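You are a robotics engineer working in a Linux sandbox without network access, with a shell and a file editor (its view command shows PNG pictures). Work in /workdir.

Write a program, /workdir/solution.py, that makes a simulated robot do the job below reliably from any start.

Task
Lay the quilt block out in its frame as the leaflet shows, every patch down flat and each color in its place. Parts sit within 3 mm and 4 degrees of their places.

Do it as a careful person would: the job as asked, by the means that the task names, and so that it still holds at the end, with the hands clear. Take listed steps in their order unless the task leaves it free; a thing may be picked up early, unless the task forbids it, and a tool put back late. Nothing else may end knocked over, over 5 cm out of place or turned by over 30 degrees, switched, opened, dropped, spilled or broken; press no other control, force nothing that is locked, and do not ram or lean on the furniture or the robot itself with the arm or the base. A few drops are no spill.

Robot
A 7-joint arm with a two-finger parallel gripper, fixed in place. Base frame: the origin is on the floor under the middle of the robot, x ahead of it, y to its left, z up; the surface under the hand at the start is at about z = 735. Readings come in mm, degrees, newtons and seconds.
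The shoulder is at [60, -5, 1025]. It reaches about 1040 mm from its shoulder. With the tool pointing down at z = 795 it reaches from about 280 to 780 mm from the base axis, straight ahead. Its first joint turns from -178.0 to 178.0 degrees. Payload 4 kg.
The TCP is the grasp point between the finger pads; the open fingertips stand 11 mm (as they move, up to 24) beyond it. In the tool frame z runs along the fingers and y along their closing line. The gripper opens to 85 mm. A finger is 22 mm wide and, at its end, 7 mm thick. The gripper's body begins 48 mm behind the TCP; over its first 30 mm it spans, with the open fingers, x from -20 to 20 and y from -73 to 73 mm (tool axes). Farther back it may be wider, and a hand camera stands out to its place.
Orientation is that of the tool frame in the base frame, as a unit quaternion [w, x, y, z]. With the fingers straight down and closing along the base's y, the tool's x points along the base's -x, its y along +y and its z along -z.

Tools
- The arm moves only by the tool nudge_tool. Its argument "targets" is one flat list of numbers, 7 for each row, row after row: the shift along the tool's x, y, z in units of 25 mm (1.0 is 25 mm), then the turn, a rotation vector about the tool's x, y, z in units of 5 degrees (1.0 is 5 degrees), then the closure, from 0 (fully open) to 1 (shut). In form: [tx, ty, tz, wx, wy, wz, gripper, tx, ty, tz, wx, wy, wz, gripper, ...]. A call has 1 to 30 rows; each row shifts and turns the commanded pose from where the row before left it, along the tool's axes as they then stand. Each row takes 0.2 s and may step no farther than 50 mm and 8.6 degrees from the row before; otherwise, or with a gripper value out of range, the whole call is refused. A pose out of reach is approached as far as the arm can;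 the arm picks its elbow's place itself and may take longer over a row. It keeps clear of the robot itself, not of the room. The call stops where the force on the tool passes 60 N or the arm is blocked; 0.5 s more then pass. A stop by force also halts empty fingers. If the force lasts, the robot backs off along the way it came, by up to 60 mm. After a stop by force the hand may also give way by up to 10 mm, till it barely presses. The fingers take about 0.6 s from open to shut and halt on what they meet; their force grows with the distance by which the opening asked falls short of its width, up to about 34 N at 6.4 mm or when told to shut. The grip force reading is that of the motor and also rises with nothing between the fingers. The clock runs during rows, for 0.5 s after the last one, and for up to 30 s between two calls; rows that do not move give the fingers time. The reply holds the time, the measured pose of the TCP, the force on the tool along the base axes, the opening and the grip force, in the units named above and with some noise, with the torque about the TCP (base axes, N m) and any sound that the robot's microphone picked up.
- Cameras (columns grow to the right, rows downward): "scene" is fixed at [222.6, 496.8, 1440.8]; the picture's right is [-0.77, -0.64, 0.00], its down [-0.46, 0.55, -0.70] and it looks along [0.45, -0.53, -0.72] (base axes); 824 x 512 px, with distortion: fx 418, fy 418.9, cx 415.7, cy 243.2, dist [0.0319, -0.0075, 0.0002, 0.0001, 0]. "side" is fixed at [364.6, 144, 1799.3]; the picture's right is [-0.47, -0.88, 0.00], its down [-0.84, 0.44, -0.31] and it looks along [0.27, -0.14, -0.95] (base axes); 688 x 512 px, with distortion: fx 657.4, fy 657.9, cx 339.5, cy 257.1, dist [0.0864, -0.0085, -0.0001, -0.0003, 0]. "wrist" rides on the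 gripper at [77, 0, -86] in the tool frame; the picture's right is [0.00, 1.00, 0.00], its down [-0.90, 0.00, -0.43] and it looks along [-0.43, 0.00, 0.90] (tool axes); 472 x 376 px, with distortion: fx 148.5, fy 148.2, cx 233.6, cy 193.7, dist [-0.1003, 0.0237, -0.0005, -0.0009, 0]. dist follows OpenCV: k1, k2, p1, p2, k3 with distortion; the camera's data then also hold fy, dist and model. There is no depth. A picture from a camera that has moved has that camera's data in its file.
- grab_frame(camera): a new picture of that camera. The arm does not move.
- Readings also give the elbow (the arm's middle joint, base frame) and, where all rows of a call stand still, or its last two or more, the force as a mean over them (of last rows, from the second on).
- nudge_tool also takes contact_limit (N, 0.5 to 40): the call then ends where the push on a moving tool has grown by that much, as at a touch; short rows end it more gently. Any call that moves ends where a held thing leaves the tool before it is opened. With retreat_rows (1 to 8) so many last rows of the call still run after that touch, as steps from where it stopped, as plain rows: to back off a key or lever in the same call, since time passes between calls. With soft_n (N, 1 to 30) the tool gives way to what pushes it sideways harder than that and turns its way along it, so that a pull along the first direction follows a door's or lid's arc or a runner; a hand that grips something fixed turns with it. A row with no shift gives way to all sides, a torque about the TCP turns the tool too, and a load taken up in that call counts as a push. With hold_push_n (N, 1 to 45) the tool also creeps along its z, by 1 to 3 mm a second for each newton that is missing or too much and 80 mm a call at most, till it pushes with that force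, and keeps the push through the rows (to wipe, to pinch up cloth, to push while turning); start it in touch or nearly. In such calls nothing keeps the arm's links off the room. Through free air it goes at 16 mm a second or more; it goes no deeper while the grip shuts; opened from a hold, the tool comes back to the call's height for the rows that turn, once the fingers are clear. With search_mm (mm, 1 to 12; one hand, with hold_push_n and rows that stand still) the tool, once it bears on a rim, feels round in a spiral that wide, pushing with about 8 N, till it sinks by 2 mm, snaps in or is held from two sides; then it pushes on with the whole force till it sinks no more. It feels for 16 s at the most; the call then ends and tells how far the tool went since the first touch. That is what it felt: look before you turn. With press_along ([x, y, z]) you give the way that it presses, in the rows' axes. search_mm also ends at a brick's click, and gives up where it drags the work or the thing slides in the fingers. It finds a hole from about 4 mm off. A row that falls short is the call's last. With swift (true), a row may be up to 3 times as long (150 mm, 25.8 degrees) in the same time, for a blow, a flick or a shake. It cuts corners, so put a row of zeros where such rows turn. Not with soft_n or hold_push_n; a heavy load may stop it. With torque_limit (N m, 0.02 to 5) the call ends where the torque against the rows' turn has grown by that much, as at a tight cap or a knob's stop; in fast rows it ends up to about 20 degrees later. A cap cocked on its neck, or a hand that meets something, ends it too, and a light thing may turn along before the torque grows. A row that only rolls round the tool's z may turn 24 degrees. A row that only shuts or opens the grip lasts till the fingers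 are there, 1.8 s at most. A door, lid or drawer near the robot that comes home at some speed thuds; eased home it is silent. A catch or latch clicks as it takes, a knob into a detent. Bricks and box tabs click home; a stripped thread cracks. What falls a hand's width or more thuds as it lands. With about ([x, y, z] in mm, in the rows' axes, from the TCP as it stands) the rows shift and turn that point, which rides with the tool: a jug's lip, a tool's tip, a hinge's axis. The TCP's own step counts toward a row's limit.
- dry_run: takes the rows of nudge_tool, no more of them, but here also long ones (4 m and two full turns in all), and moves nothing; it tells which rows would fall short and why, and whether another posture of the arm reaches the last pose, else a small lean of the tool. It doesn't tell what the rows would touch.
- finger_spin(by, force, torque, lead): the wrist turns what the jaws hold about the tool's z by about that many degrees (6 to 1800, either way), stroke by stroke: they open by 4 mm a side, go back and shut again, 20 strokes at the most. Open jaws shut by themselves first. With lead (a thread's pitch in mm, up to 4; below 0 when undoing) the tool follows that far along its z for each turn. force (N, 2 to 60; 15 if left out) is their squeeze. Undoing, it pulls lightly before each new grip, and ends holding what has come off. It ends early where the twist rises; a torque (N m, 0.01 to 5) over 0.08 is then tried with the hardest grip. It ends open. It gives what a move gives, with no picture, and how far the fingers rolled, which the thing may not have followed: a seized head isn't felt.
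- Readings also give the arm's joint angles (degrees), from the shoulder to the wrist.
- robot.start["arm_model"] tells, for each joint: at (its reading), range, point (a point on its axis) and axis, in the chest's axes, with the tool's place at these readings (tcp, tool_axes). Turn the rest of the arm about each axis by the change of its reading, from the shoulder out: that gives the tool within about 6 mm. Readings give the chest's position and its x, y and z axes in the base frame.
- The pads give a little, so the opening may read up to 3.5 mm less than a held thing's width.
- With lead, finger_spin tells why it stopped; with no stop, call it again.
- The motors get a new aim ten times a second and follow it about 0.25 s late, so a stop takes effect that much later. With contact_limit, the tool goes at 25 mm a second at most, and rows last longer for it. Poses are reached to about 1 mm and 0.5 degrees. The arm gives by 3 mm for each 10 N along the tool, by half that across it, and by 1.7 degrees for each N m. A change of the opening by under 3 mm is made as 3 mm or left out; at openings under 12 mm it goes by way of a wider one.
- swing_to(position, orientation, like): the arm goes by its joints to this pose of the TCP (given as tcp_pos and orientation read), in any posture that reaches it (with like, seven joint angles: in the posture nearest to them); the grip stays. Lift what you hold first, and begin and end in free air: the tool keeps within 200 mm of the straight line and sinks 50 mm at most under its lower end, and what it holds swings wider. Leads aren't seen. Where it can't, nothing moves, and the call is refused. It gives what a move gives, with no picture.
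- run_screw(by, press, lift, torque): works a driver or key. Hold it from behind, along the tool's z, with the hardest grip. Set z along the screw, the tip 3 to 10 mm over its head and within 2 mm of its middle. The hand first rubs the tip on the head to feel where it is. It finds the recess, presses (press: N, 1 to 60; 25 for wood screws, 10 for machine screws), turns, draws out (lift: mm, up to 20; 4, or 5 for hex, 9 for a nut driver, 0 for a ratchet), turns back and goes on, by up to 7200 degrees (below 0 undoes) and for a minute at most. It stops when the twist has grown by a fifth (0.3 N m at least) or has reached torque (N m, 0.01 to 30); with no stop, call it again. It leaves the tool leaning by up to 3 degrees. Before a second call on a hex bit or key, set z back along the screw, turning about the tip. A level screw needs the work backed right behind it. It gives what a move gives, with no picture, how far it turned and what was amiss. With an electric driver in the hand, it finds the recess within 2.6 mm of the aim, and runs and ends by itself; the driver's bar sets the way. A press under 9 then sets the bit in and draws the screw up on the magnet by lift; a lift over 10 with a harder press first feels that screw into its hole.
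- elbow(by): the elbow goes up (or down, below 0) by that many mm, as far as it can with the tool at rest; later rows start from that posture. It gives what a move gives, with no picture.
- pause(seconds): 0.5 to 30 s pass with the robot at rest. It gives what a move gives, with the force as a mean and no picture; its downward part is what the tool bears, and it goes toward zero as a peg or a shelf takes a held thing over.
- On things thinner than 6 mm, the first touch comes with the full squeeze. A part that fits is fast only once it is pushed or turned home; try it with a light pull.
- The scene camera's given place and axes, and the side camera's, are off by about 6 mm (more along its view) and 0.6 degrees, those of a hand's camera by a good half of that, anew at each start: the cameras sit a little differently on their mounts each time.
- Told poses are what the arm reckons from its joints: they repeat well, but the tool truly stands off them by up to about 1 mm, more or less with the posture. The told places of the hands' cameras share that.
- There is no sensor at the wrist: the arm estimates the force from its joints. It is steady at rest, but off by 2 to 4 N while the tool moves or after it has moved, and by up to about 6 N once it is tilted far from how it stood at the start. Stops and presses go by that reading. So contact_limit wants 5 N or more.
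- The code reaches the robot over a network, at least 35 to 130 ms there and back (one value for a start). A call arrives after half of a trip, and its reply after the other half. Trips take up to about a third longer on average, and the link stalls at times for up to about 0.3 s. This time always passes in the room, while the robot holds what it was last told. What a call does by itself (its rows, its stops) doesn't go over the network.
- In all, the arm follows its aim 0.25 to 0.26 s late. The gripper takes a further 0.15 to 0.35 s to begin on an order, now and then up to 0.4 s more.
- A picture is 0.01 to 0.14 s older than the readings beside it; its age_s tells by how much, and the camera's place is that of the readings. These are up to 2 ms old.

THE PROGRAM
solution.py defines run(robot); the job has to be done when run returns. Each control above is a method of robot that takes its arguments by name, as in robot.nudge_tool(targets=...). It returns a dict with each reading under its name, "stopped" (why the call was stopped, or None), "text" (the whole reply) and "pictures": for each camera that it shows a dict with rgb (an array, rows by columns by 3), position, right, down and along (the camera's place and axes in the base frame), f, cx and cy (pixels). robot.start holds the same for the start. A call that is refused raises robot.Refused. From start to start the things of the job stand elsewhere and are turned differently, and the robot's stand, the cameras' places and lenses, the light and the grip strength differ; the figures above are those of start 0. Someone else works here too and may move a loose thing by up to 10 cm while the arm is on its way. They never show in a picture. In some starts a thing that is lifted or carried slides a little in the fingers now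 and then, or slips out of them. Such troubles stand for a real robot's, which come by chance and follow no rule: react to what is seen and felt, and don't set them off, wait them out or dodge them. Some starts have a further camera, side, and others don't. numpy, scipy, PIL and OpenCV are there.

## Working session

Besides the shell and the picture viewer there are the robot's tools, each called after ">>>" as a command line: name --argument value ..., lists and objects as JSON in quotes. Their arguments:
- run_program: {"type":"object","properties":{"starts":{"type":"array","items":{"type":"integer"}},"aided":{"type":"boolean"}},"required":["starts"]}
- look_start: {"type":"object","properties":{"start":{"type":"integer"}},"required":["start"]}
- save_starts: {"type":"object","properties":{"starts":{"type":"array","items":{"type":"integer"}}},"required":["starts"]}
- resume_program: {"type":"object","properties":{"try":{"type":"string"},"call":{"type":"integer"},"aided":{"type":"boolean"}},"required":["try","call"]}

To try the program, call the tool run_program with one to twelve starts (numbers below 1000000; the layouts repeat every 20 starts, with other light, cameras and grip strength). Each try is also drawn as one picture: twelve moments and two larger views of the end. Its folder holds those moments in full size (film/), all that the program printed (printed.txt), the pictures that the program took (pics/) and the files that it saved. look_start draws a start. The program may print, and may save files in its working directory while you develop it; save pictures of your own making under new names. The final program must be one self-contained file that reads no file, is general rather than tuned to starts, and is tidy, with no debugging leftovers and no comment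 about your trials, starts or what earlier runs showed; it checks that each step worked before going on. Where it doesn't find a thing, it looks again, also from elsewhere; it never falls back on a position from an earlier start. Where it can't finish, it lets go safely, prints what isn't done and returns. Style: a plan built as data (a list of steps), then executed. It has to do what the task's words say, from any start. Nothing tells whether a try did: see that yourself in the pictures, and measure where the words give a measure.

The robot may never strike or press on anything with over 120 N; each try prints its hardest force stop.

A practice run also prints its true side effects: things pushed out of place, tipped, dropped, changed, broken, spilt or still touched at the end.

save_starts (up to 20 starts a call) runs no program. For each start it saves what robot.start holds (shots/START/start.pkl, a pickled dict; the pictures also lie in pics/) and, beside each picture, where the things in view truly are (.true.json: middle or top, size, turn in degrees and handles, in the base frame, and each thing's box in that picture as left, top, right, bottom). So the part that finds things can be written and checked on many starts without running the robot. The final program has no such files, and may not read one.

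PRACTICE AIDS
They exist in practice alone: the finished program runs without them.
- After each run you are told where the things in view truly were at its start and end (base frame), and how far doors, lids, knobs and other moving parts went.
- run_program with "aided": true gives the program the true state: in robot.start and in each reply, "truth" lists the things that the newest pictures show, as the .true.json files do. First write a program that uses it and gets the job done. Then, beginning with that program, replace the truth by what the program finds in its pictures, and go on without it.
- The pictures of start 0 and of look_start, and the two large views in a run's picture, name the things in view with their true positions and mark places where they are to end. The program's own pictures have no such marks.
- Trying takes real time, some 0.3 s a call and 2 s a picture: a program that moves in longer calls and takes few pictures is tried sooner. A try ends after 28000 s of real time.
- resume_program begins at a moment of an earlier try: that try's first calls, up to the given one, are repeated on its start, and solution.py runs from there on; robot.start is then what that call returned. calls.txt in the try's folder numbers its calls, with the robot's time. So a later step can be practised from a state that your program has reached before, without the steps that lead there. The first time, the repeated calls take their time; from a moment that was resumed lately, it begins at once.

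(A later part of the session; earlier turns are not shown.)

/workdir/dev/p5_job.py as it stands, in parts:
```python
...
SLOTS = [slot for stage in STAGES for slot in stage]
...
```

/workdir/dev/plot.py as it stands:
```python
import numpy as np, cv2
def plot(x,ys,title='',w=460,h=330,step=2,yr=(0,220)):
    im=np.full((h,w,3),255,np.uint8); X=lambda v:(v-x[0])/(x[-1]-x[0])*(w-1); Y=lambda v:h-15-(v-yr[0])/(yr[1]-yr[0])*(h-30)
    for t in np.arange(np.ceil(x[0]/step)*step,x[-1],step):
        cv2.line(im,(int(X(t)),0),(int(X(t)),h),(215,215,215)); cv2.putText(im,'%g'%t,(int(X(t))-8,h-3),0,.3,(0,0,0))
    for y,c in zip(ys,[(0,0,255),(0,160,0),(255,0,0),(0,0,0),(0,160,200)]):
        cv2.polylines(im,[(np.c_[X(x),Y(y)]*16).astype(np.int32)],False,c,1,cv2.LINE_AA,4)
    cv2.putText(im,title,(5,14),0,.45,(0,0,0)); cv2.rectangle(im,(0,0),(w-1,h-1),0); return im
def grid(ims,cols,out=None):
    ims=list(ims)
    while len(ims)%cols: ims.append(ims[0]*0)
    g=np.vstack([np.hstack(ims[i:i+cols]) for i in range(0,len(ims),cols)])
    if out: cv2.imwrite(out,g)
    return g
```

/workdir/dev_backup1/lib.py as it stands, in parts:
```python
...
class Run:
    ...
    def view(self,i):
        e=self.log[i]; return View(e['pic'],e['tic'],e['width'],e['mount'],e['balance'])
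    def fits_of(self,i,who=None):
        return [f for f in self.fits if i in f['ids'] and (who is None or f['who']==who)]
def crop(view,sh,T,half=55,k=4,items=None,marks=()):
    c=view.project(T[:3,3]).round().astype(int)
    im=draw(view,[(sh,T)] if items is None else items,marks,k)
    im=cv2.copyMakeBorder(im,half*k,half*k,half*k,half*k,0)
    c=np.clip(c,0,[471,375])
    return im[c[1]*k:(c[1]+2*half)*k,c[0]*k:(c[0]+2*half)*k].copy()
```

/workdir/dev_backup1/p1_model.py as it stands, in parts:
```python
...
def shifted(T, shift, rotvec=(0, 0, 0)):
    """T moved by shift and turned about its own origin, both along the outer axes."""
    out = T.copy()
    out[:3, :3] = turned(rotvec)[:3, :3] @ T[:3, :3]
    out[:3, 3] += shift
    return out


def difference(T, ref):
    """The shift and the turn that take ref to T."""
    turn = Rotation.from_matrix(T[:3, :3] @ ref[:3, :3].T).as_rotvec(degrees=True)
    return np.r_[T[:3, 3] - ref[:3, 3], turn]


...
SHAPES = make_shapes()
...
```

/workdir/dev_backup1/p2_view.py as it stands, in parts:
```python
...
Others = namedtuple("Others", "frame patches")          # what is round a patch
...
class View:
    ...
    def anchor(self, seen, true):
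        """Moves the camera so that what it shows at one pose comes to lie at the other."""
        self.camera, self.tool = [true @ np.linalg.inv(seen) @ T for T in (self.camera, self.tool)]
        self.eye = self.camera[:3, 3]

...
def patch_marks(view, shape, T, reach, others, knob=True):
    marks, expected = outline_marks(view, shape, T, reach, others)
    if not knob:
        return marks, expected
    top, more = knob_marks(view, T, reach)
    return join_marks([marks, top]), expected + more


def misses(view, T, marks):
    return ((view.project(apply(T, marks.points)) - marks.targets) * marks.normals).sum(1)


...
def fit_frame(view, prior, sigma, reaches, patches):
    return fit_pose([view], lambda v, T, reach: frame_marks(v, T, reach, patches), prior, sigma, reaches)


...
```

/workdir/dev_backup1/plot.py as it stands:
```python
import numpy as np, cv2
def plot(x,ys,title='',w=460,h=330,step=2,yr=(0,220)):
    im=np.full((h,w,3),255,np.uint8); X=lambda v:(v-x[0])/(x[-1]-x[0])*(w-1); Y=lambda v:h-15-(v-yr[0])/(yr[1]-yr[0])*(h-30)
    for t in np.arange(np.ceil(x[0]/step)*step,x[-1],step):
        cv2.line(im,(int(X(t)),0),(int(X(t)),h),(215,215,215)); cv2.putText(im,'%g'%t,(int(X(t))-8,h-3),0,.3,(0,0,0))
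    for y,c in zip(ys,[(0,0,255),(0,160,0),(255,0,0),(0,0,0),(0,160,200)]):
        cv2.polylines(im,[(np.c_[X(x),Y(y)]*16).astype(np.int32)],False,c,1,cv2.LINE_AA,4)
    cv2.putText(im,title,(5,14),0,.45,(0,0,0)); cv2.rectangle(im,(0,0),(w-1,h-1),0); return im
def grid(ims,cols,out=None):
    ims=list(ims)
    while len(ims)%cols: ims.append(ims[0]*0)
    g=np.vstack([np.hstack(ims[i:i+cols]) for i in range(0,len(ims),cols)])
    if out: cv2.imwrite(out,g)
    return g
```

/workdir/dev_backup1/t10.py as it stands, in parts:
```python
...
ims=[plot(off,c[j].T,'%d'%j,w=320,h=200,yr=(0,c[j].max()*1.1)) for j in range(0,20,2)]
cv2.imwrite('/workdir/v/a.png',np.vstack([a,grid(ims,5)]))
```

```bash
cd /workdir; cut -c1-260 runs/006_start1/printed.txt | grep -v "  loose\|inspect " | head -220
```

```text
    [pic 0]    [pic 1]    [pic 2]    [pic 3]    [pic 4]    [pic 5]calibrated [-1.02 -0.59 -0.26  0.16  0.03  0.04  0.   -0.54 -0.28] [630.26  -0.58 760.17] [-0.07 -0.01  0.  ] 0.9857142857142858 [1. 1. 1.]
    [pic 6]    frame [ 0.37  0.09 -0.05  0.    0.03 -0.01] 1.0 140 140
floor -1.7687466100206848 758.4 [-1.03 -1.35  1.34]
far left teal corner square
    [pic 9]    [pic 10]  examine [ 635.08 -395.6   749.8 ] 1.0 1.0 38
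  grasp 0.2 lean 0 twist 43.0 at [ 635.14 -395.56  749.55] from above [-0.02 -0.03  0.01 -0.01  0.02 -0.04]
  width 12.4 [ 0.04 -0.25  1.15  0.13 -0.02 -0.07]
    [pic 11] TRUE held [ 42.31 259.08 -52.49] yaw 4.9 tilt 0    held still [ 0.53 -0.05  0.03  0.    0.01  0.  ] 1.0 5 moved [ 0.93 -0.03  0.05  0.03  0.45  0.23] 1.0 5
    frame [-0.26 -0.09  0.21  0.04 -0.01  0.05] 1.0 40 40
    [pic 12] TRUE held [ 42.04 259.   -15.15] yaw 4.9 tilt 0    held still [ 0.1   0.09  0.    0.    0.   -0.05] 1.0 5 moved [ 0.15  0.03 -0.03 -0.02 -0.19 -0.55] 1.0 5
    frame [ 0.05  0.17  0.08  0.   -0.02 -0.06] 1.0 18 18
  touch entry [-2.75 -3.  ] 3.2 off [ 0.69 -0.03 -0.06  0.06  0.05  0.23] 2.4 arm [ 0.84  0.05 -0.22  0.03  0.05  0.18]
  slid [ 0.24  0.12  0.   -0.   -0.    0.24] z 1.1
    [pic 13]    [pic 14]    frame [ 0.03  0.15 -0.03  0.02 -0.01 -0.  ] 1.0 133 133
  check [-0.19 -0.24  0.16  0.    0.01 -0.6 ] 1.0 free [-0.04 -0.05  0.09 -0.12  0.37 -0.09] 0.92 rise 0.4 OFF [0.75 0.58] [0.95 0.37] crowd 0.24
near left pink corner square
    [pic 15]    [pic 16]  examine [750.12 334.54 750.24] 0.9 0.92 34
  grasp 1.9 lean 12 twist 29.0 at [750.22 334.59 749.58] from above [-0.03  0.06 -0.22 -0.01  0.02  0.13]
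  width 11.9 [ 0.59 -0.1  -0.19  0.01 -0.07 -0.1 ]
    stopped: stopped in row 15: the held thing left the tool; the commanded pose is now the measured one [551.7  74.2 827.9] 0.0
Setback in 'lay the near left pink corner square': stopped in row 15: the held thing left the tool; the commanded pose is now the measured one
near left pink corner square
    [pic 17]    [pic 18]    [pic 19]      astray Kind(shape='corner square', colour='pink') 4 0.67606497 [553.01  79.   753.4 ] 48.00000000000001
      astray Kind(shape='corner square', colour='pink') 18.0 0.82913923 [558.01  79.   767.4 ] 12.0
      astray Kind(shape='corner square', colour='pink') 4 0.26129982 [ 850.73 -139.86  753.4 ] 42.0
      astray Kind(shape='corner square', colour='pink') 4 0.26129982 [ 850.73 -137.36  753.4 ] 42.0
      astray Kind(shape='corner square', colour='pink') 4 0.26129982 [ 850.73 -132.36  753.4 ] 42.0
      astray Kind(shape='corner square', colour='pink') 4 0.26129982 [ 853.23 -139.86  753.4 ] 42.0
      astray Kind(shape='corner square', colour='pink') 18.0 0.28469574 [ 840.73 -142.36  767.4 ] 48.00000000000001
      astray Kind(shape='corner square', colour='pink') 18.0 0.28469574 [ 848.23 -142.36  767.4 ] 48.00000000000001
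      astray Kind(shape='corner square', colour='pink') 18.0 0.28469574 [ 848.23 -139.86  767.4 ] 42.0
      astray Kind(shape='corner square', colour='pink') 18.0 0.28469574 [ 848.23 -137.36  767.4 ] 42.0
      astray Kind(shape='corner square', colour='pink') 4 0.83223665 [553.74  75.32 753.4 ] 12.0
      astray Kind(shape='corner square', colour='pink') 18.0 0.8723452 [558.74  72.82 767.4 ] 12.0
    [pic 20]    [pic 21]  examine [557.33  73.53 762.7 ] 0.9 0.97 37
  grasp 0.1 lean 0 twist 9.0 at [557.38  73.61 763.27] from above [ 0.08 -0.15 -3.7  -0.02 -0.   -0.25]
  width 12.4 [ 0.32  0.18  0.13 -0.07 -0.13 -0.11]
    [pic 22] TRUE held [-0.75  1.04 -1.01] yaw -0.0 tilt 0    held still [ 0.2  -0.06  0.01 -0.    0.    0.02] 1.0 5 moved [ 0.41 -0.04 -0.04 -0.   -0.34  0.14] 1.0 5
    frame [-0.06 -0.07  0.25  0.   -0.13 -0.03] 0.99 152 153
    [pic 23] TRUE held [-0.37  0.92 -1.09] yaw -0.1 tilt 0    held still [ 0.12  0.09  0.   -0.    0.    0.  ] 1.0 5 moved [ 0.39  0.26 -0.15 -0.03 -1.24  0.19] 1.0 5
    frame [-0.22  0.24  0.17 -0.03 -0.15  0.05] 0.99 118 119
  touch entry [ 3.   -2.75] 3.2 off [ 0.91  0.08  0.35  0.09 -0.07  0.11] 3.0 arm [ 0.57  0.23  0.2   0.06 -0.09  0.16]
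  slid [-0.09  0.07  0.   -0.    0.   -0.01] z 1.4
    [pic 24]    [pic 25]    frame [ 0.26 -0.08  0.3   0.02 -0.08 -0.04] 1.0 118 118
  check [ 0.21  0.12  0.1  -0.02 -0.02 -0.03] 1.0 free [ 0.05 -0.25 -0.55 -1.22 -0.39 -0.09] 0.92 rise 0.2 OFF [-0.58  0.89] [1.06 0.04] crowd 0.13
near right teal corner square
    [pic 26]    [pic 27]  examine [ 640.03 -325.7   749.67] 0.4 0.95 36
  grasp 0.1 lean 0 twist 30.0 at [ 640.06 -325.64  749.54] from above [-0.01 -0.03 -0.1  -0.01  0.01 -0.11]
  width 12.4 [ 0.14  0.03 -0.54  0.02  0.1  -0.08]
    [pic 28] TRUE held [-0.22  1.26 -0.69] yaw 0.1 tilt 0    held still [ 0.48 -0.13  0.02 -0.    0.01  0.03] 1.0 5 moved [ 1.05 -0.03 -0.04 -0.03 -0.27  0.79] 1.0 5
    frame [-0.4  -0.71  0.07  0.06 -0.19  0.02] 0.99 159 161
    [pic 29] TRUE held [-1.01  0.98 -0.4 ] yaw 0.1 tilt 0    held still [ 0.44  0.07  0.03  0.    0.01 -0.03] 1.0 5 moved [ 0.54  0.04  0.15  0.09  1.19 -0.16] 1.0 5
    frame [ 0.09  0.14  0.13  0.13 -0.15  0.04] 0.99 109 110
  touch entry [3. 3.] 3.2 off [ 0.46 -0.49  0.38 -0.18  0.04 -0.13] 2.6 arm [ 0.64 -0.35  0.42 -0.11  0.08 -0.09]
  slid [ 0.31  0.17  0.    0.    0.   -0.02] z 0.5
    [pic 30]    [pic 31]    frame [ 0.11 -0.07  0.25  0.03 -0.16  0.03] 1.0 111 111
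  check [-0.26 -0.14  0.21 -0.   -0.01  0.12] 1.0 free [-0.01  0.07  0.37  0.27  0.28  0.12] 0.89 rise 0.8 OFF [-0.65 -0.67] [0.93 0.1 ] crowd 0.08
far right pink corner square
    [pic 32]    [pic 33]  examine [680.24 394.78 750.23] 0.7 0.86 32
  grasp 1.4 lean 8 twist 52.0 at [680.3  394.81 749.62] from above [-0.04  0.04 -0.19 -0.01  0.01  0.  ]
  width 12.4 [ 0.32  0.04 -0.19 -0.11 -0.01 -0.04]
    [pic 34] TRUE held [-0.2   1.03 -1.11] yaw 0.2 tilt 0    held still [ 0.1   0.07  0.01 -0.    0.    0.02] 1.0 5 moved [ 0.12  0.18  0.05 -0.    0.42  0.5 ] 1.0 5
    frame [-0.08 -0.15  0.27  0.11  0.    0.  ] 1.0 146 146
    [pic 35] TRUE held [-0.43  0.76 -0.87] yaw -0.3 tilt 0    held still [ 0.25 -0.03  0.01  0.    0.   -0.01] 1.0 5 moved [ 0.4  -0.11 -0.05 -0.   -0.39 -0.27] 1.0 5
    frame [ 0.06  0.01 -0.01  0.18  0.04 -0.07] 0.97 124 128
  touch entry [-3.  3.] 3.2 off [ 0.59 -0.    0.11 -0.21 -0.03  0.29] 2.6 arm [ 0.57 -0.01 -0.3  -0.15  0.01  0.22]
  slid [ 0.21  0.1   0.   -0.    0.    0.3 ] z 0.6
    [pic 36]    [pic 37]    frame [ 0.24  0.2  -0.02 -0.01 -0.06  0.04] 1.0 124 124
  check [-0.16 -0.06  0.09  0.02  0.01  0.06] 1.0 free [-0.11  0.03 -0.55  0.18  0.38  0.31] 0.94 rise -0.2 OFF [ 0.75 -0.66] [1.   0.36] crowd 0.15
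    [pic 38]    frame [-0.09  0.32  0.1  -0.01 -0.02 -0.  ] 1.0 183 183
far navy arch
    [pic 39]    [pic 40]  examine [755.32 214.54 750.  ] 0.4 0.95 60
  grasp 0.7 lean 4 twist -15.0 at [755.36 214.56 749.69] from above [-0.01  0.04 -0.07 -0.    0.   -0.04]
  width 12.4 [ 0.81 -0.13 -0.22  0.07 -0.03 -0.01]
    [pic 41] TRUE held [-0.17  0.61 -1.47] yaw 0.1 tilt 0    held still [ 0.57  0.02 -0.01  0.01  0.01 -0.1 ] 1.0 10 moved [ 0.95  0.04 -0.36  0.01 -0.03 -0.16] 1.0 10
    frame [-0.   -0.19  0.04 -0.01 -0.01 -0.04] 1.0 12 12
    [pic 42] TRUE held [ 0.23  0.68 -1.5 ] yaw 0.1 tilt 0    held still [ 0.68  0.06  0.08  0.01  0.   -0.12] 0.6 6 moved [ 1.55 -0.04  0.51 -0.01  0.67  0.05] 1.0 8
    frame [ 0.   -0.01 -0.02 -0.    0.    0.02] 1.0 7 7
  touch entry [-4.  0.] 1.0 off [ 0.52 -0.02  0.11  0.01 -0.21 -0.12] 1.0 arm [ 0.42 -0.    0.04  0.02 -0.2  -0.09]
  slid [-0.18 -0.52 -0.   -0.    0.   -0.12] z 0.9
    [pic 43]    [pic 44]    frame [ 0.06  0.07  0.23  0.02 -0.   -0.02] 1.0 107 107
  check [-0.26  0.02  0.49 -0.01  0.01 -0.16] 0.84 free [ 0.13 -0.09 -1.28 -0.65  0.04 -0.09] 0.8 rise -0.1 OFF [ 0.26 -0.5 ] [0.56 0.28] crowd 0.54
left navy arch
    [pic 45]    [pic 46]  examine [ 755.08 -215.5   749.41] 0.7 0.95 60
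  grasp 0.9 lean 4 twist 15.0 at [ 755.14 -215.51  749.45] from above [ 0.   -0.09 -0.06 -0.02  0.   -0.02]
  width 12.4 [ 0.23  0.34  0.72  0.13  0.07 -0.08]
    [pic 47] TRUE held [ 0.43  1.06 -0.62] yaw 2.0 tilt 1    held still [-0.   -0.    0.   -0.02  0.    0.32] 0.6 6 moved [ 0.85  0.01  0.22 -0.08 -0.17  1.94] 0.9 9
    frame [-0.11 -0.   -0.01  0.01  0.    0.03] 1.0 12 12
    [pic 48] TRUE held [ 0.27  0.52 -0.43] yaw 2.0 tilt 0    held still [-0.29 -0.4   0.   -0.01 -0.   -0.17] 0.5 5 moved [-1.8  -0.61  0.14 -0.68 -0.99  1.21] 0.8 8
    frame [ 0.06 -0.   -0.1  -0.01 -0.   -0.01] 1.0 6 6
  touch entry [ 0.   -2.25] 1.0 off [-0.57  0.44 -0.51 -0.12 -0.11  0.07] 0.4 arm [-0.55  0.51 -0.63 -0.13 -0.12  0.06]
  slid [-0.31 -0.85  0.   -0.    0.   -0.09] z 1.4
    [pic 49]    [pic 50]    frame [-0.01  0.24  0.25  0.05 -0.05 -0.02] 1.0 120 120
  check [-0.36  0.98  0.28  0.01  0.05  0.51] 0.86 free [-0.07  0.35 -0.19  0.98  0.54 -0.29] 0.8 rise 0.9 OFF [-0.66  0.83] [1.06 0.42] crowd 0.72
near navy arch
    [pic 51]    [pic 52]  examine [ 680.16 -215.38  749.4 ] 0.6 0.9 61
  grasp 3.4 lean 0 twist -153.0 at [ 680.2  -215.38  749.37] from above [-0.03  0.01 -0.15 -0.01  0.01  0.02]
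  width 12.4 [ 0.68 -0.13 -0.67 -0.21 -0.05  0.12]
    [pic 53] TRUE held [ 77.89  83.04 -37.31] yaw 0.0 tilt 0    held still [ 0.38  0.03  0.01  0.    0.02 -0.02] 0.81 13 moved [ 0.87  0.05 -0.25  0.15  2.68  0.04] 0.93 14
    frame [-0.22 -0.17  0.12  0.02 -0.07  0.04] 1.0 128 128
    [pic 54] TRUE held [77.94 82.79 -0.88] yaw 0.0 tilt 0    held still [ 0.39  0.07  0.08  0.03  0.03 -0.14] 0.65 11 moved [-0.22 -0.25  1.15  0.1   2.56 -0.4 ] 0.88 15
    frame [ 0.2  -0.23  0.07  0.02 -0.15 -0.  ] 0.99 90 91
  touch entry [2.5  0.25] 1.2 off [-0.03 -0.2  -0.17 -0.04  0.23 -0.1 ] 1.0 arm [ 0.24 -0.41 -0.34 -0.04  0.16 -0.1 ]
  slid [-0.03 -0.2   0.    0.    0.   -0.1 ] z 1.2
    [pic 55]    [pic 56]    frame [ 0.12  0.26  0.03  0.05 -0.04  0.02] 1.0 82 82
  check [-0.1   0.14  0.41 -0.01 -0.01 -0.48] 0.43 free [ 0.54  0.16  1.88  0.52 -1.3   0.07] 0.72 rise 3.5 OFF [-0.82 -0.06] [0.83 0.58] crowd 0.55
Setback in 'lay the near navy arch': the patch is not where it was put
near navy arch
    [pic 57]    [pic 58]    [pic 59]      astray Kind(shape='arch', colour='navy') 4 0.7658974 [536.04  -1.68 753.4 ] 180.0
      astray Kind(shape='arch', colour='navy') 4 0.42945322 [536.04  63.32 753.4 ] 180.0
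      astray Kind(shape='arch', colour='navy') 4 0.33075562 [528.54 -69.18 753.4 ] -23.999999999999996
      astray Kind(shape='arch', colour='navy') 18.0 0.8190714 [541.04  -1.68 767.4 ] 180.0
      astray Kind(shape='arch', colour='navy') 18.0 0.4167525 [543.54  60.82 767.4 ] 180.0
      astray Kind(shape='arch', colour='navy') 18.0 0.34197882 [543.54 -64.18 767.4 ] -5.999999999999997
    [pic 60]    [pic 61]  examine [539.57  -0.73 765.72] 1.4 0.78 53
  grasp 0.0 lean 0 twist -0.0 at [539.57  -0.73 765.72] from above [ 0.42  0.01 -1.53  0.32 -1.31 -0.16]
  width 12.4 [ 0.16 -0.11  0.19 -0.11 -0.06 -0.16]
    [pic 62] TRUE held [ 76.62  82.45 -37.68] yaw -0.2 tilt 0    held still [ 0.1   0.05 -0.03  0.   -0.    0.03] 0.06 1 moved [ 0.95 -0.16 -1.83  0.77  0.58  5.2 ] 0.82 14
Setback in 'lay the near navy arch': the patch has slipped in the fingers
near navy arch
    [pic 65]    [pic 66]  examine [ 631.27 -401.13  750.  ] 0.2 0.94 64
  grasp 0.2 lean 0 twist 40.0 at [ 631.25 -401.15  749.83] from above [-0.07  0.02  0.19 -0.01  0.03  0.06]
  width 12.4 [ 0.15  0.03 -0.03 -0.19 -0.   -0.16]
    [pic 67] TRUE held [ 76.52  82.34 -36.11] yaw 0.2 tilt 0    held still [ 0.07  0.03 -0.05 -0.    0.03  0.03] 0.81 13 moved [ 0.72 -0.09 -0.66  0.21  2.72  0.25] 0.94 15
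    frame [-0.36 -0.27  0.19  0.05 -0.07 -0.  ] 1.0 129 129
    [pic 68] TRUE held [76.82 82.85 -1.71] yaw 0.2 tilt 0    held still [0.14 0.03 0.05 0.   0.03 0.03] 0.72 13 moved [-0.35 -0.35  0.88 -0.28  2.66 -0.16] 0.89 16
    frame [ 0.23  0.26  0.31  0.05 -0.16  0.01] 0.99 90 91
  touch entry [2.5  0.25] 1.2 off [-0.06 -0.49  0.38 -0.13  0.15 -0.23] 0.6 arm [ 0.19 -0.18  0.35 -0.13  0.06 -0.22]
  slid [-0.05  0.06  0.    0.    0.   -0.23] z 1.0
    [pic 69]    [pic 70]    frame [-0.11 -0.17  0.26  0.04 -0.02 -0.02] 1.0 82 82
  check [ 0.15  0.05  0.43  0.01 -0.02 -0.02] 0.46 free [ 0.58  0.03  1.47  0.18 -1.6  -0.16] 0.73 rise 3.0 OFF [-0.6   0.12] [0.61 0.24] crowd 0.28
Setback in 'lay the near navy arch': the patch is not where it was put
near navy arch
    [pic 71]    [pic 72]    [pic 73]      astray Kind(shape='arch', colour='navy') 4 0.7322785 [536.33  -2.08 753.4 ] 180.0
      astray Kind(shape='arch', colour='navy') 4 0.4022522 [536.33  65.42 753.4 ] 180.0
      astray Kind(shape='arch', colour='navy') 4 0.31794137 [528.83 -67.08 753.4 ] -23.999999999999996
      astray Kind(shape='arch', colour='navy') 18.0 0.84024686 [541.33  -2.08 767.4 ] 180.0
      astray Kind(shape='arch', colour='navy') 18.0 0.4111265 [543.83  60.42 767.4 ] 174.0
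      astray Kind(shape='arch', colour='navy') 18.0 0.32790092 [541.33 -62.08 767.4 ] 180.0
    [pic 74]    [pic 75]  examine [539.76  -0.4  765.92] 1.4 0.79 54
  grasp 0.0 lean 0 twist -0.0 at [539.76  -0.4  765.92] from above [ 0.38  0.12 -1.32  0.18 -1.35 -0.11]
  width 12.4 [ 0.29 -0.22  0.09  0.17  0.21  0.08]
    [pic 76] TRUE held [ 76.89  82.45 -37.7 ] yaw -0.1 tilt 0    held still [-0.35 -0.15 -0.07 -0.01  0.02  0.2 ] 0.62 10 moved [ 0.43  0.08 -1.36  0.43  2.1   0.77] 0.69 11
    frame [ 0.01  0.17  0.06  0.04 -0.05  0.02] 1.0 129 129
    [pic 77] TRUE held [77.26 81.73 -3.88] yaw -0.1 tilt 0    held still [-0.42  0.48 -0.08  0.01  0.01  0.31] 0.78 14 moved [-0.35  0.61 -0.6   0.19  2.27  0.86] 0.94 17
    frame [-0.03 -0.02  0.26  0.06 -0.13  0.01] 0.99 92 93
  touch entry [2.5  0.25] 1.2 off [-0.02  0.72  2.57 -0.15  0.04  0.09] 0.4 arm [-0.09  0.74  2.65 -0.14 -0.04  0.11]
    [pic 78] TRUE held [76.2  83.48 -3.72] yaw -0.1 tilt 0    held still [-0.36 -0.51 -0.07 -0.03  0.01  0.13] 0.89 16 moved [-0.19 -0.51 -0.62 -0.44  1.83 -0.09] 0.89 16
    frame [ 0.03 -0.12  0.07  0.04 -0.12  0.  ] 0.99 99 100
  touch entry [ 3. -1.] -0.2 off [ 0.35  0.66  2.55  0.21 -0.2   0.09] 0.8 arm [ 0.29  0.44  2.37  0.19 -0.19  0.09]
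    [pic 79] TRUE held [77.14 83.56 -3.33] yaw -0.1 tilt 0    held still [-0.16 -0.7  -0.05 -0.02  0.01 -0.18] 0.72 13 moved [-0.18 -0.75 -0.39 -0.63  1.93 -0.63] 0.82 14
    frame [-0.15  0.03 -0.01  0.05 -0.13 -0.03] 0.99 92 93
  touch entry [ 2.75 -1.25] -0.4 off [-0.15  0.53  2.54 -0.03  0.04  0.12] 0.4 arm [-0.3   0.61  2.45 -0.02  0.03  0.09]
    [pic 80] TRUE held [75.44 81.11 -6.75] yaw 0.1 tilt 0    held still [ 0.33 -0.16  0.05 -0.05 -0.    0.6 ] 0.56 10 moved [-0.26  0.46  0.06 -0.61  1.26  1.87] 0.82 14
    frame [ 0.04 -0.03  0.31  0.07 -0.12 -0.02] 0.99 104 105
  touch entry [3.5 2. ] -0.8 off [ 0.82 -0.25  5.2   0.29 -0.09  0.02] -0.6 arm [ 0.81 -0.41  5.54  0.31 -0.08  0.  ]
Setback in 'lay the near navy arch': the patch does not go down
near navy arch
    [pic 83]    [pic 84]  examine [ 630.03 -401.11  750.  ] 0.3 0.94 64
  grasp 0.2 lean 0 twist 35.0 at [ 629.97 -401.12  749.81] from above [-0.04  0.11  0.2   0.02  0.01 -0.03]
  width 12.4 [ 0.14  0.01  0.99 -0.33 -0.21 -0.03]
    [pic 85] TRUE held [ 76.94  81.64 -37.36] yaw 0.2 tilt 0    held still [ 0.05  0.   -0.05 -0.    0.03  0.03] 0.81 13 moved [ 0.65 -0.16 -0.58  0.34  3.01  0.31] 0.94 15
    frame [-0.08  0.08 -0.05  0.04 -0.06  0.03] 1.0 129 129
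    [pic 86] TRUE held [76.59 82.29 -1.28] yaw 0.2 tilt 0    held still [ 0.2  -0.32  0.05 -0.02  0.03  0.02] 0.78 14 moved [-0.43  0.31  1.09  0.33  2.35  0.4 ] 0.89 16
    frame [ 0.04 -0.19  0.09  0.05 -0.14  0.02] 0.99 93 94
  touch entry [2.5  0.25] 1.2 off [ 0.57  0.47  0.45  0.01  0.01 -0.27] 0.6 arm [ 0.57  0.25  0.47  0.02 -0.07 -0.26]
  slid [ 1.07  0.47  0.   -0.   -0.   -0.27] z 0.8
    [pic 87]    [pic 88]    frame [-0.02  0.19  0.2   0.05 -0.03 -0.01] 1.0 81 81
  check [-1.07 -0.5   0.41  0.   -0.02  0.25] 0.46 free [ 0.42  0.14  1.74  0.38 -1.01 -0.14] 0.75 rise 3.1 OFF [-0.7  -0.03] [0.7  0.02] crowd 0.04
Setback in 'lay the near navy arch': the patch is not where it was put
Not done: lay the near navy arch
Not done: lay the right navy arch
Not done: lay the far cream curve
Not done: lay the left cream curve
Not done: lay the near cream curve
Not done: lay the right cream curve
Not done: lay the far left pink triangle
Not done: lay the near left teal triangle
Not done: lay the near right pink triangle
Not done: lay the far right teal triangle
Not done: lay the middle yellow large square
cpu 43.342724270000005 wall 409.83392810821533
```

View /workdir/runs/006_start2/film.png

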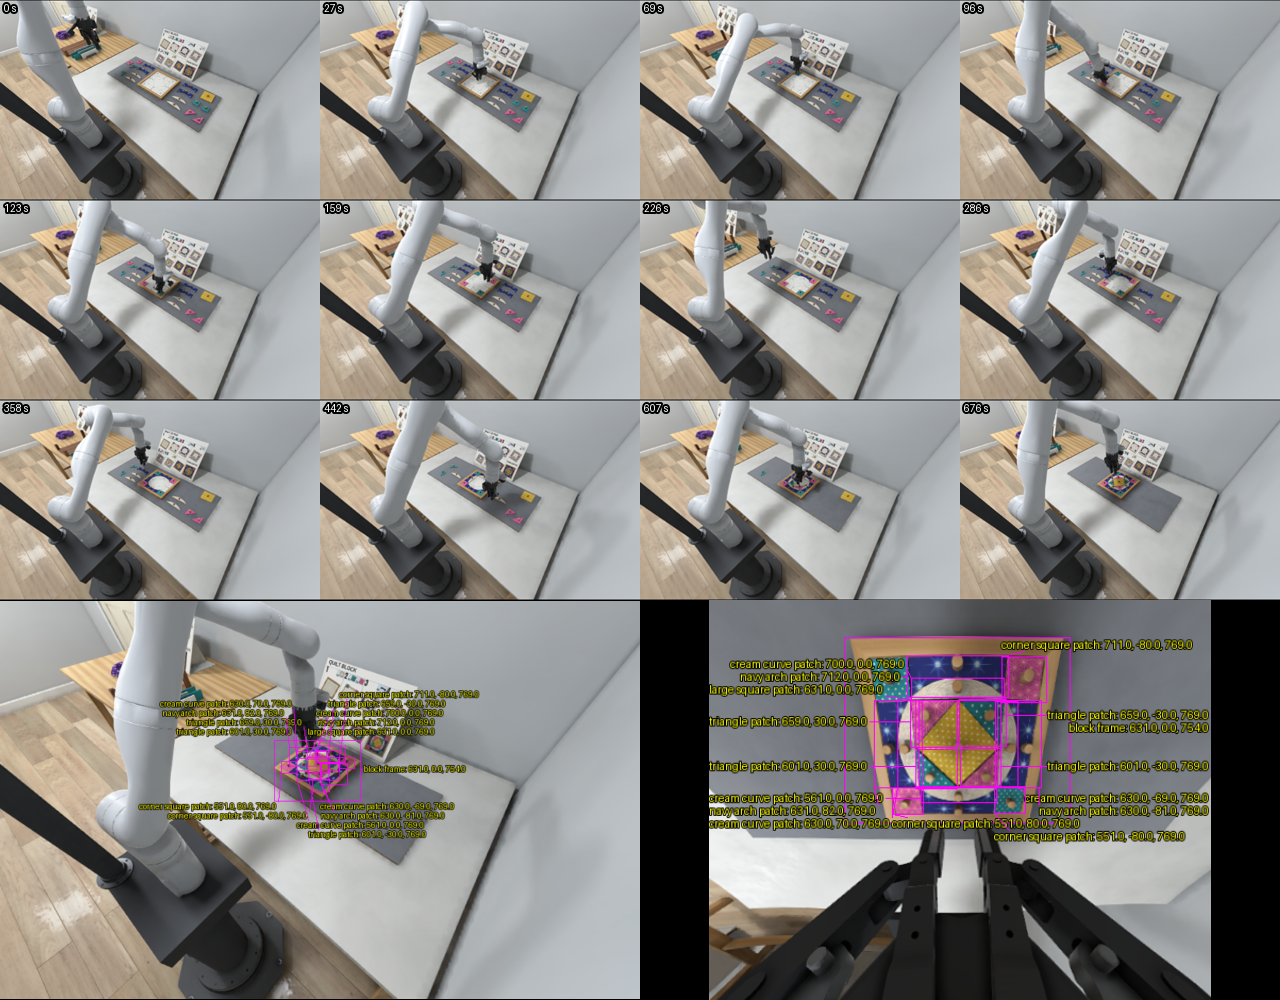

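```bash
cd /workdir/dev; cat >> lib.py <<'E'
def others_of(f): return Others(f['frame'],[(SHAPES[n],T) for n,T in f['others']])
byname={s.name:s for s in SLOTS}
def anchored(R,i,also=()):
    v=R.view(i); F=R.log[i]['frame']; laid=[(SHAPES[byname[n].kind.shape],F@T) for n,T in R.log[i]['laid'].items()]
    f=fit_frame(v,F,(.6,.6,.4,.1,.1,.3),(5,2),laid); ch=difference(f.pose,F); F2=shifted(F,ch[:3]*[1,1,0],ch[3:]*[0,0,1])
    vs=[v]+[R.view(j) for j in also]
    for w in vs: w.anchor(f.pose,F2)
    return vs,F2
E
cat > t17.py <<'E'
from lib import *
R=Run('006_start1'); ims=[]
for i in (56,70):
    (v,w),F=anchored(R,i,[i-1]); f=R.fits_of(i,'check')[0]; sh=SHAPES[f['shape']]; T=f['fit'][0]
    for u in (v,w):
        m,n=patch_marks(u,sh,T,3,others_of(f)); print(i,n,len(m.points)); 
        print(np.c_[m.points,misses(u,T,m),m.sigma].T)
        ims.append(crop(u,sh,T,half=80,k=5,marks=[m]))
grid(ims,2,'/workdir/v/a.png')
E
python3 t17.py
```

```text
56 37 35
[[-22.54 -10.36   1.83  10.25  10.25  10.25  10.25  10.25  10.25  10.25  10.25  10.25  10.25   1.83 -10.36 -22.54 -26.24 -16.14 -12.89 -10.92 -10.25 -10.92 -12.89 -16.14 -26.24   5.77   3.69   0.21
   -3.36  -5.64  -5.77  -3.69  -0.21   3.36   5.64]
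 [-56.75 -56.75 -56.75 -48.92 -38.05 -27.18 -16.31  -5.44   5.44  16.31  27.18  38.05  48.92  56.75  56.75  56.75  50.56  31.59  21.33  10.75  -0.   -10.75 -21.33 -31.59 -50.56   1.65   4.73   6.
    4.97   2.05  -1.65  -4.73  -6.    -4.97  -2.05]
 [  0.     0.     0.     0.     0.     0.     0.     0.     0.     0.     0.     0.     0.     0.     0.     0.     0.     0.     0.     0.     0.     0.     0.     0.     0.    18.    18.    18.
   18.    18.    18.    18.    18.    18.    18.  ]
 [ -1.34  -1.29  -1.04  -1.36  -1.34  -1.29  -1.32  -1.35  -1.03  -0.87  -0.41  -0.73  -0.87  -0.8   -0.72  -0.59  -0.25  -1.05  -1.14  -0.91  -0.82  -0.87  -0.93  -0.9   -0.11   0.08   0.11   0.12
    0.06   0.07   0.19   0.09   0.13   0.01   0.04]
 [  0.38   0.47   0.38   0.35   0.37   0.41   0.4    0.38   0.35   0.39   0.39   0.39   0.4    0.34   0.39   0.36   0.32   0.27   0.27   0.26   0.26   0.27   0.28   0.28   0.32   0.26   0.26   0.26
    0.26   0.26   0.26   0.25   0.26   0.26   0.26]]
56 29 27
[[-22.54 -10.36   1.83  10.25  10.25  10.25  10.25  10.25  10.25   1.83 -10.36 -22.54 -26.24 -16.14 -12.89 -10.92 -10.25 -10.92 -12.89 -16.14 -26.24   5.77   3.69   0.21  -0.21   3.36   5.64]
 [-56.75 -56.75 -56.75 -48.92 -38.05 -27.18 -16.31  38.05  48.92  56.75  56.75  56.75  50.56  31.59  21.33  10.75  -0.   -10.75 -21.33 -31.59 -50.56   1.65   4.73   6.    -6.    -4.97  -2.05]
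 [  0.     0.     0.     0.     0.     0.     0.     0.     0.     0.     0.     0.     0.     0.     0.     0.     0.     0.     0.     0.     0.    18.    18.    18.    18.    18.    18.  ]
 [ -1.26  -1.07  -0.78  -1.05  -1.01  -0.28  -0.52  -0.31  -0.16  -0.25  -0.56  -0.46  -0.01  -0.07  -0.1   -0.1   -0.06   0.1    0.22   0.44   0.71   0.57   0.2    0.9    0.29  -0.1    0.87]
 [  0.36   0.36   0.33   0.31   0.33   0.34   0.32   0.31   0.3    0.29   0.31   0.32   0.39   0.36   0.35   0.35   0.35   0.35   0.35   0.36   0.38   0.32   0.38   0.27   0.28   0.35   0.34]]
70 37 35
[[-22.54 -10.36   1.83  10.25  10.25  10.25  10.25  10.25  10.25  10.25  10.25  10.25  10.25   1.83 -10.36 -22.54 -26.24 -16.14 -12.89 -10.92 -10.25 -10.92 -12.89 -16.14 -26.24   5.77   3.69   0.21
   -3.36  -5.64  -5.77  -3.69  -0.21   3.36   5.64]
 [-56.75 -56.75 -56.75 -48.92 -38.05 -27.18 -16.31  -5.44   5.44  16.31  27.18  38.05  48.92  56.75  56.75  56.75  50.56  31.59  21.33  10.75  -0.   -10.75 -21.33 -31.59 -50.56   1.65   4.73   6.
    4.97   2.05  -1.65  -4.73  -6.    -4.97  -2.05]
 [  0.     0.     0.     0.     0.     0.     0.     0.     0.     0.     0.     0.     0.     0.     0.     0.     0.     0.     0.     0.     0.     0.     0.     0.     0.    18.    18.    18.
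   18.    18.    18.    18.    18.    18.    18.  ]
 [ -0.97  -1.03  -0.85  -1.16  -1.37  -1.44  -1.4   -1.33  -1.34  -1.02  -0.12  -0.59  -0.57  -1.08  -1.28  -0.93  -0.29  -0.92  -0.9   -0.81  -0.65  -0.74  -0.96  -1.04  -0.49   0.03  -0.04   0.03
   -0.03   0.09   0.22   0.11  -0.01  -0.06   0.06]
 [  0.37   0.38   0.35   0.35   0.4    0.42   0.41   0.4    0.37   0.35   0.33   0.34   0.34   0.36   0.43   0.41   0.3    0.28   0.27   0.27   0.26   0.27   0.28   0.29   0.34   0.26   0.26   0.26
    0.26   0.26   0.26   0.25   0.26   0.26   0.26]]
70 27 26
[[-22.54 -10.36   1.83  10.25  10.25  10.25  10.25   1.83 -10.36 -22.54 -26.24 -20.61 -16.14 -12.89 -10.92 -10.25 -10.92 -12.89 -16.14 -26.24   5.77   3.69   0.21  -0.21   3.36   5.64]
 [-56.75 -56.75 -56.75 -48.92 -38.05  38.05  48.92  56.75  56.75  56.75  50.56  41.38  31.59  21.33  10.75  -0.   -10.75 -21.33 -31.59 -50.56   1.65   4.73   6.    -6.    -4.97  -2.05]
 [  0.     0.     0.     0.     0.     0.     0.     0.     0.     0.     0.     0.     0.     0.     0.     0.     0.     0.     0.     0.    18.    18.    18.    18.    18.    18.  ]
 [ -0.76  -0.71  -0.52  -0.38  -0.52  -0.46  -0.59  -0.43  -0.69  -0.89  -0.12   0.04  -0.19  -0.32  -0.34  -0.13  -0.3   -0.09   0.06   0.19   0.88   0.69   0.62   0.04   0.84   1.04]
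 [  0.33   0.33   0.32   0.33   0.34   0.32   0.35   0.33   0.33   0.36   0.38   0.51   0.36   0.35   0.35   0.35   0.35   0.36   0.36   0.37   0.32   0.34   0.3    0.27   0.33   0.31]]
```

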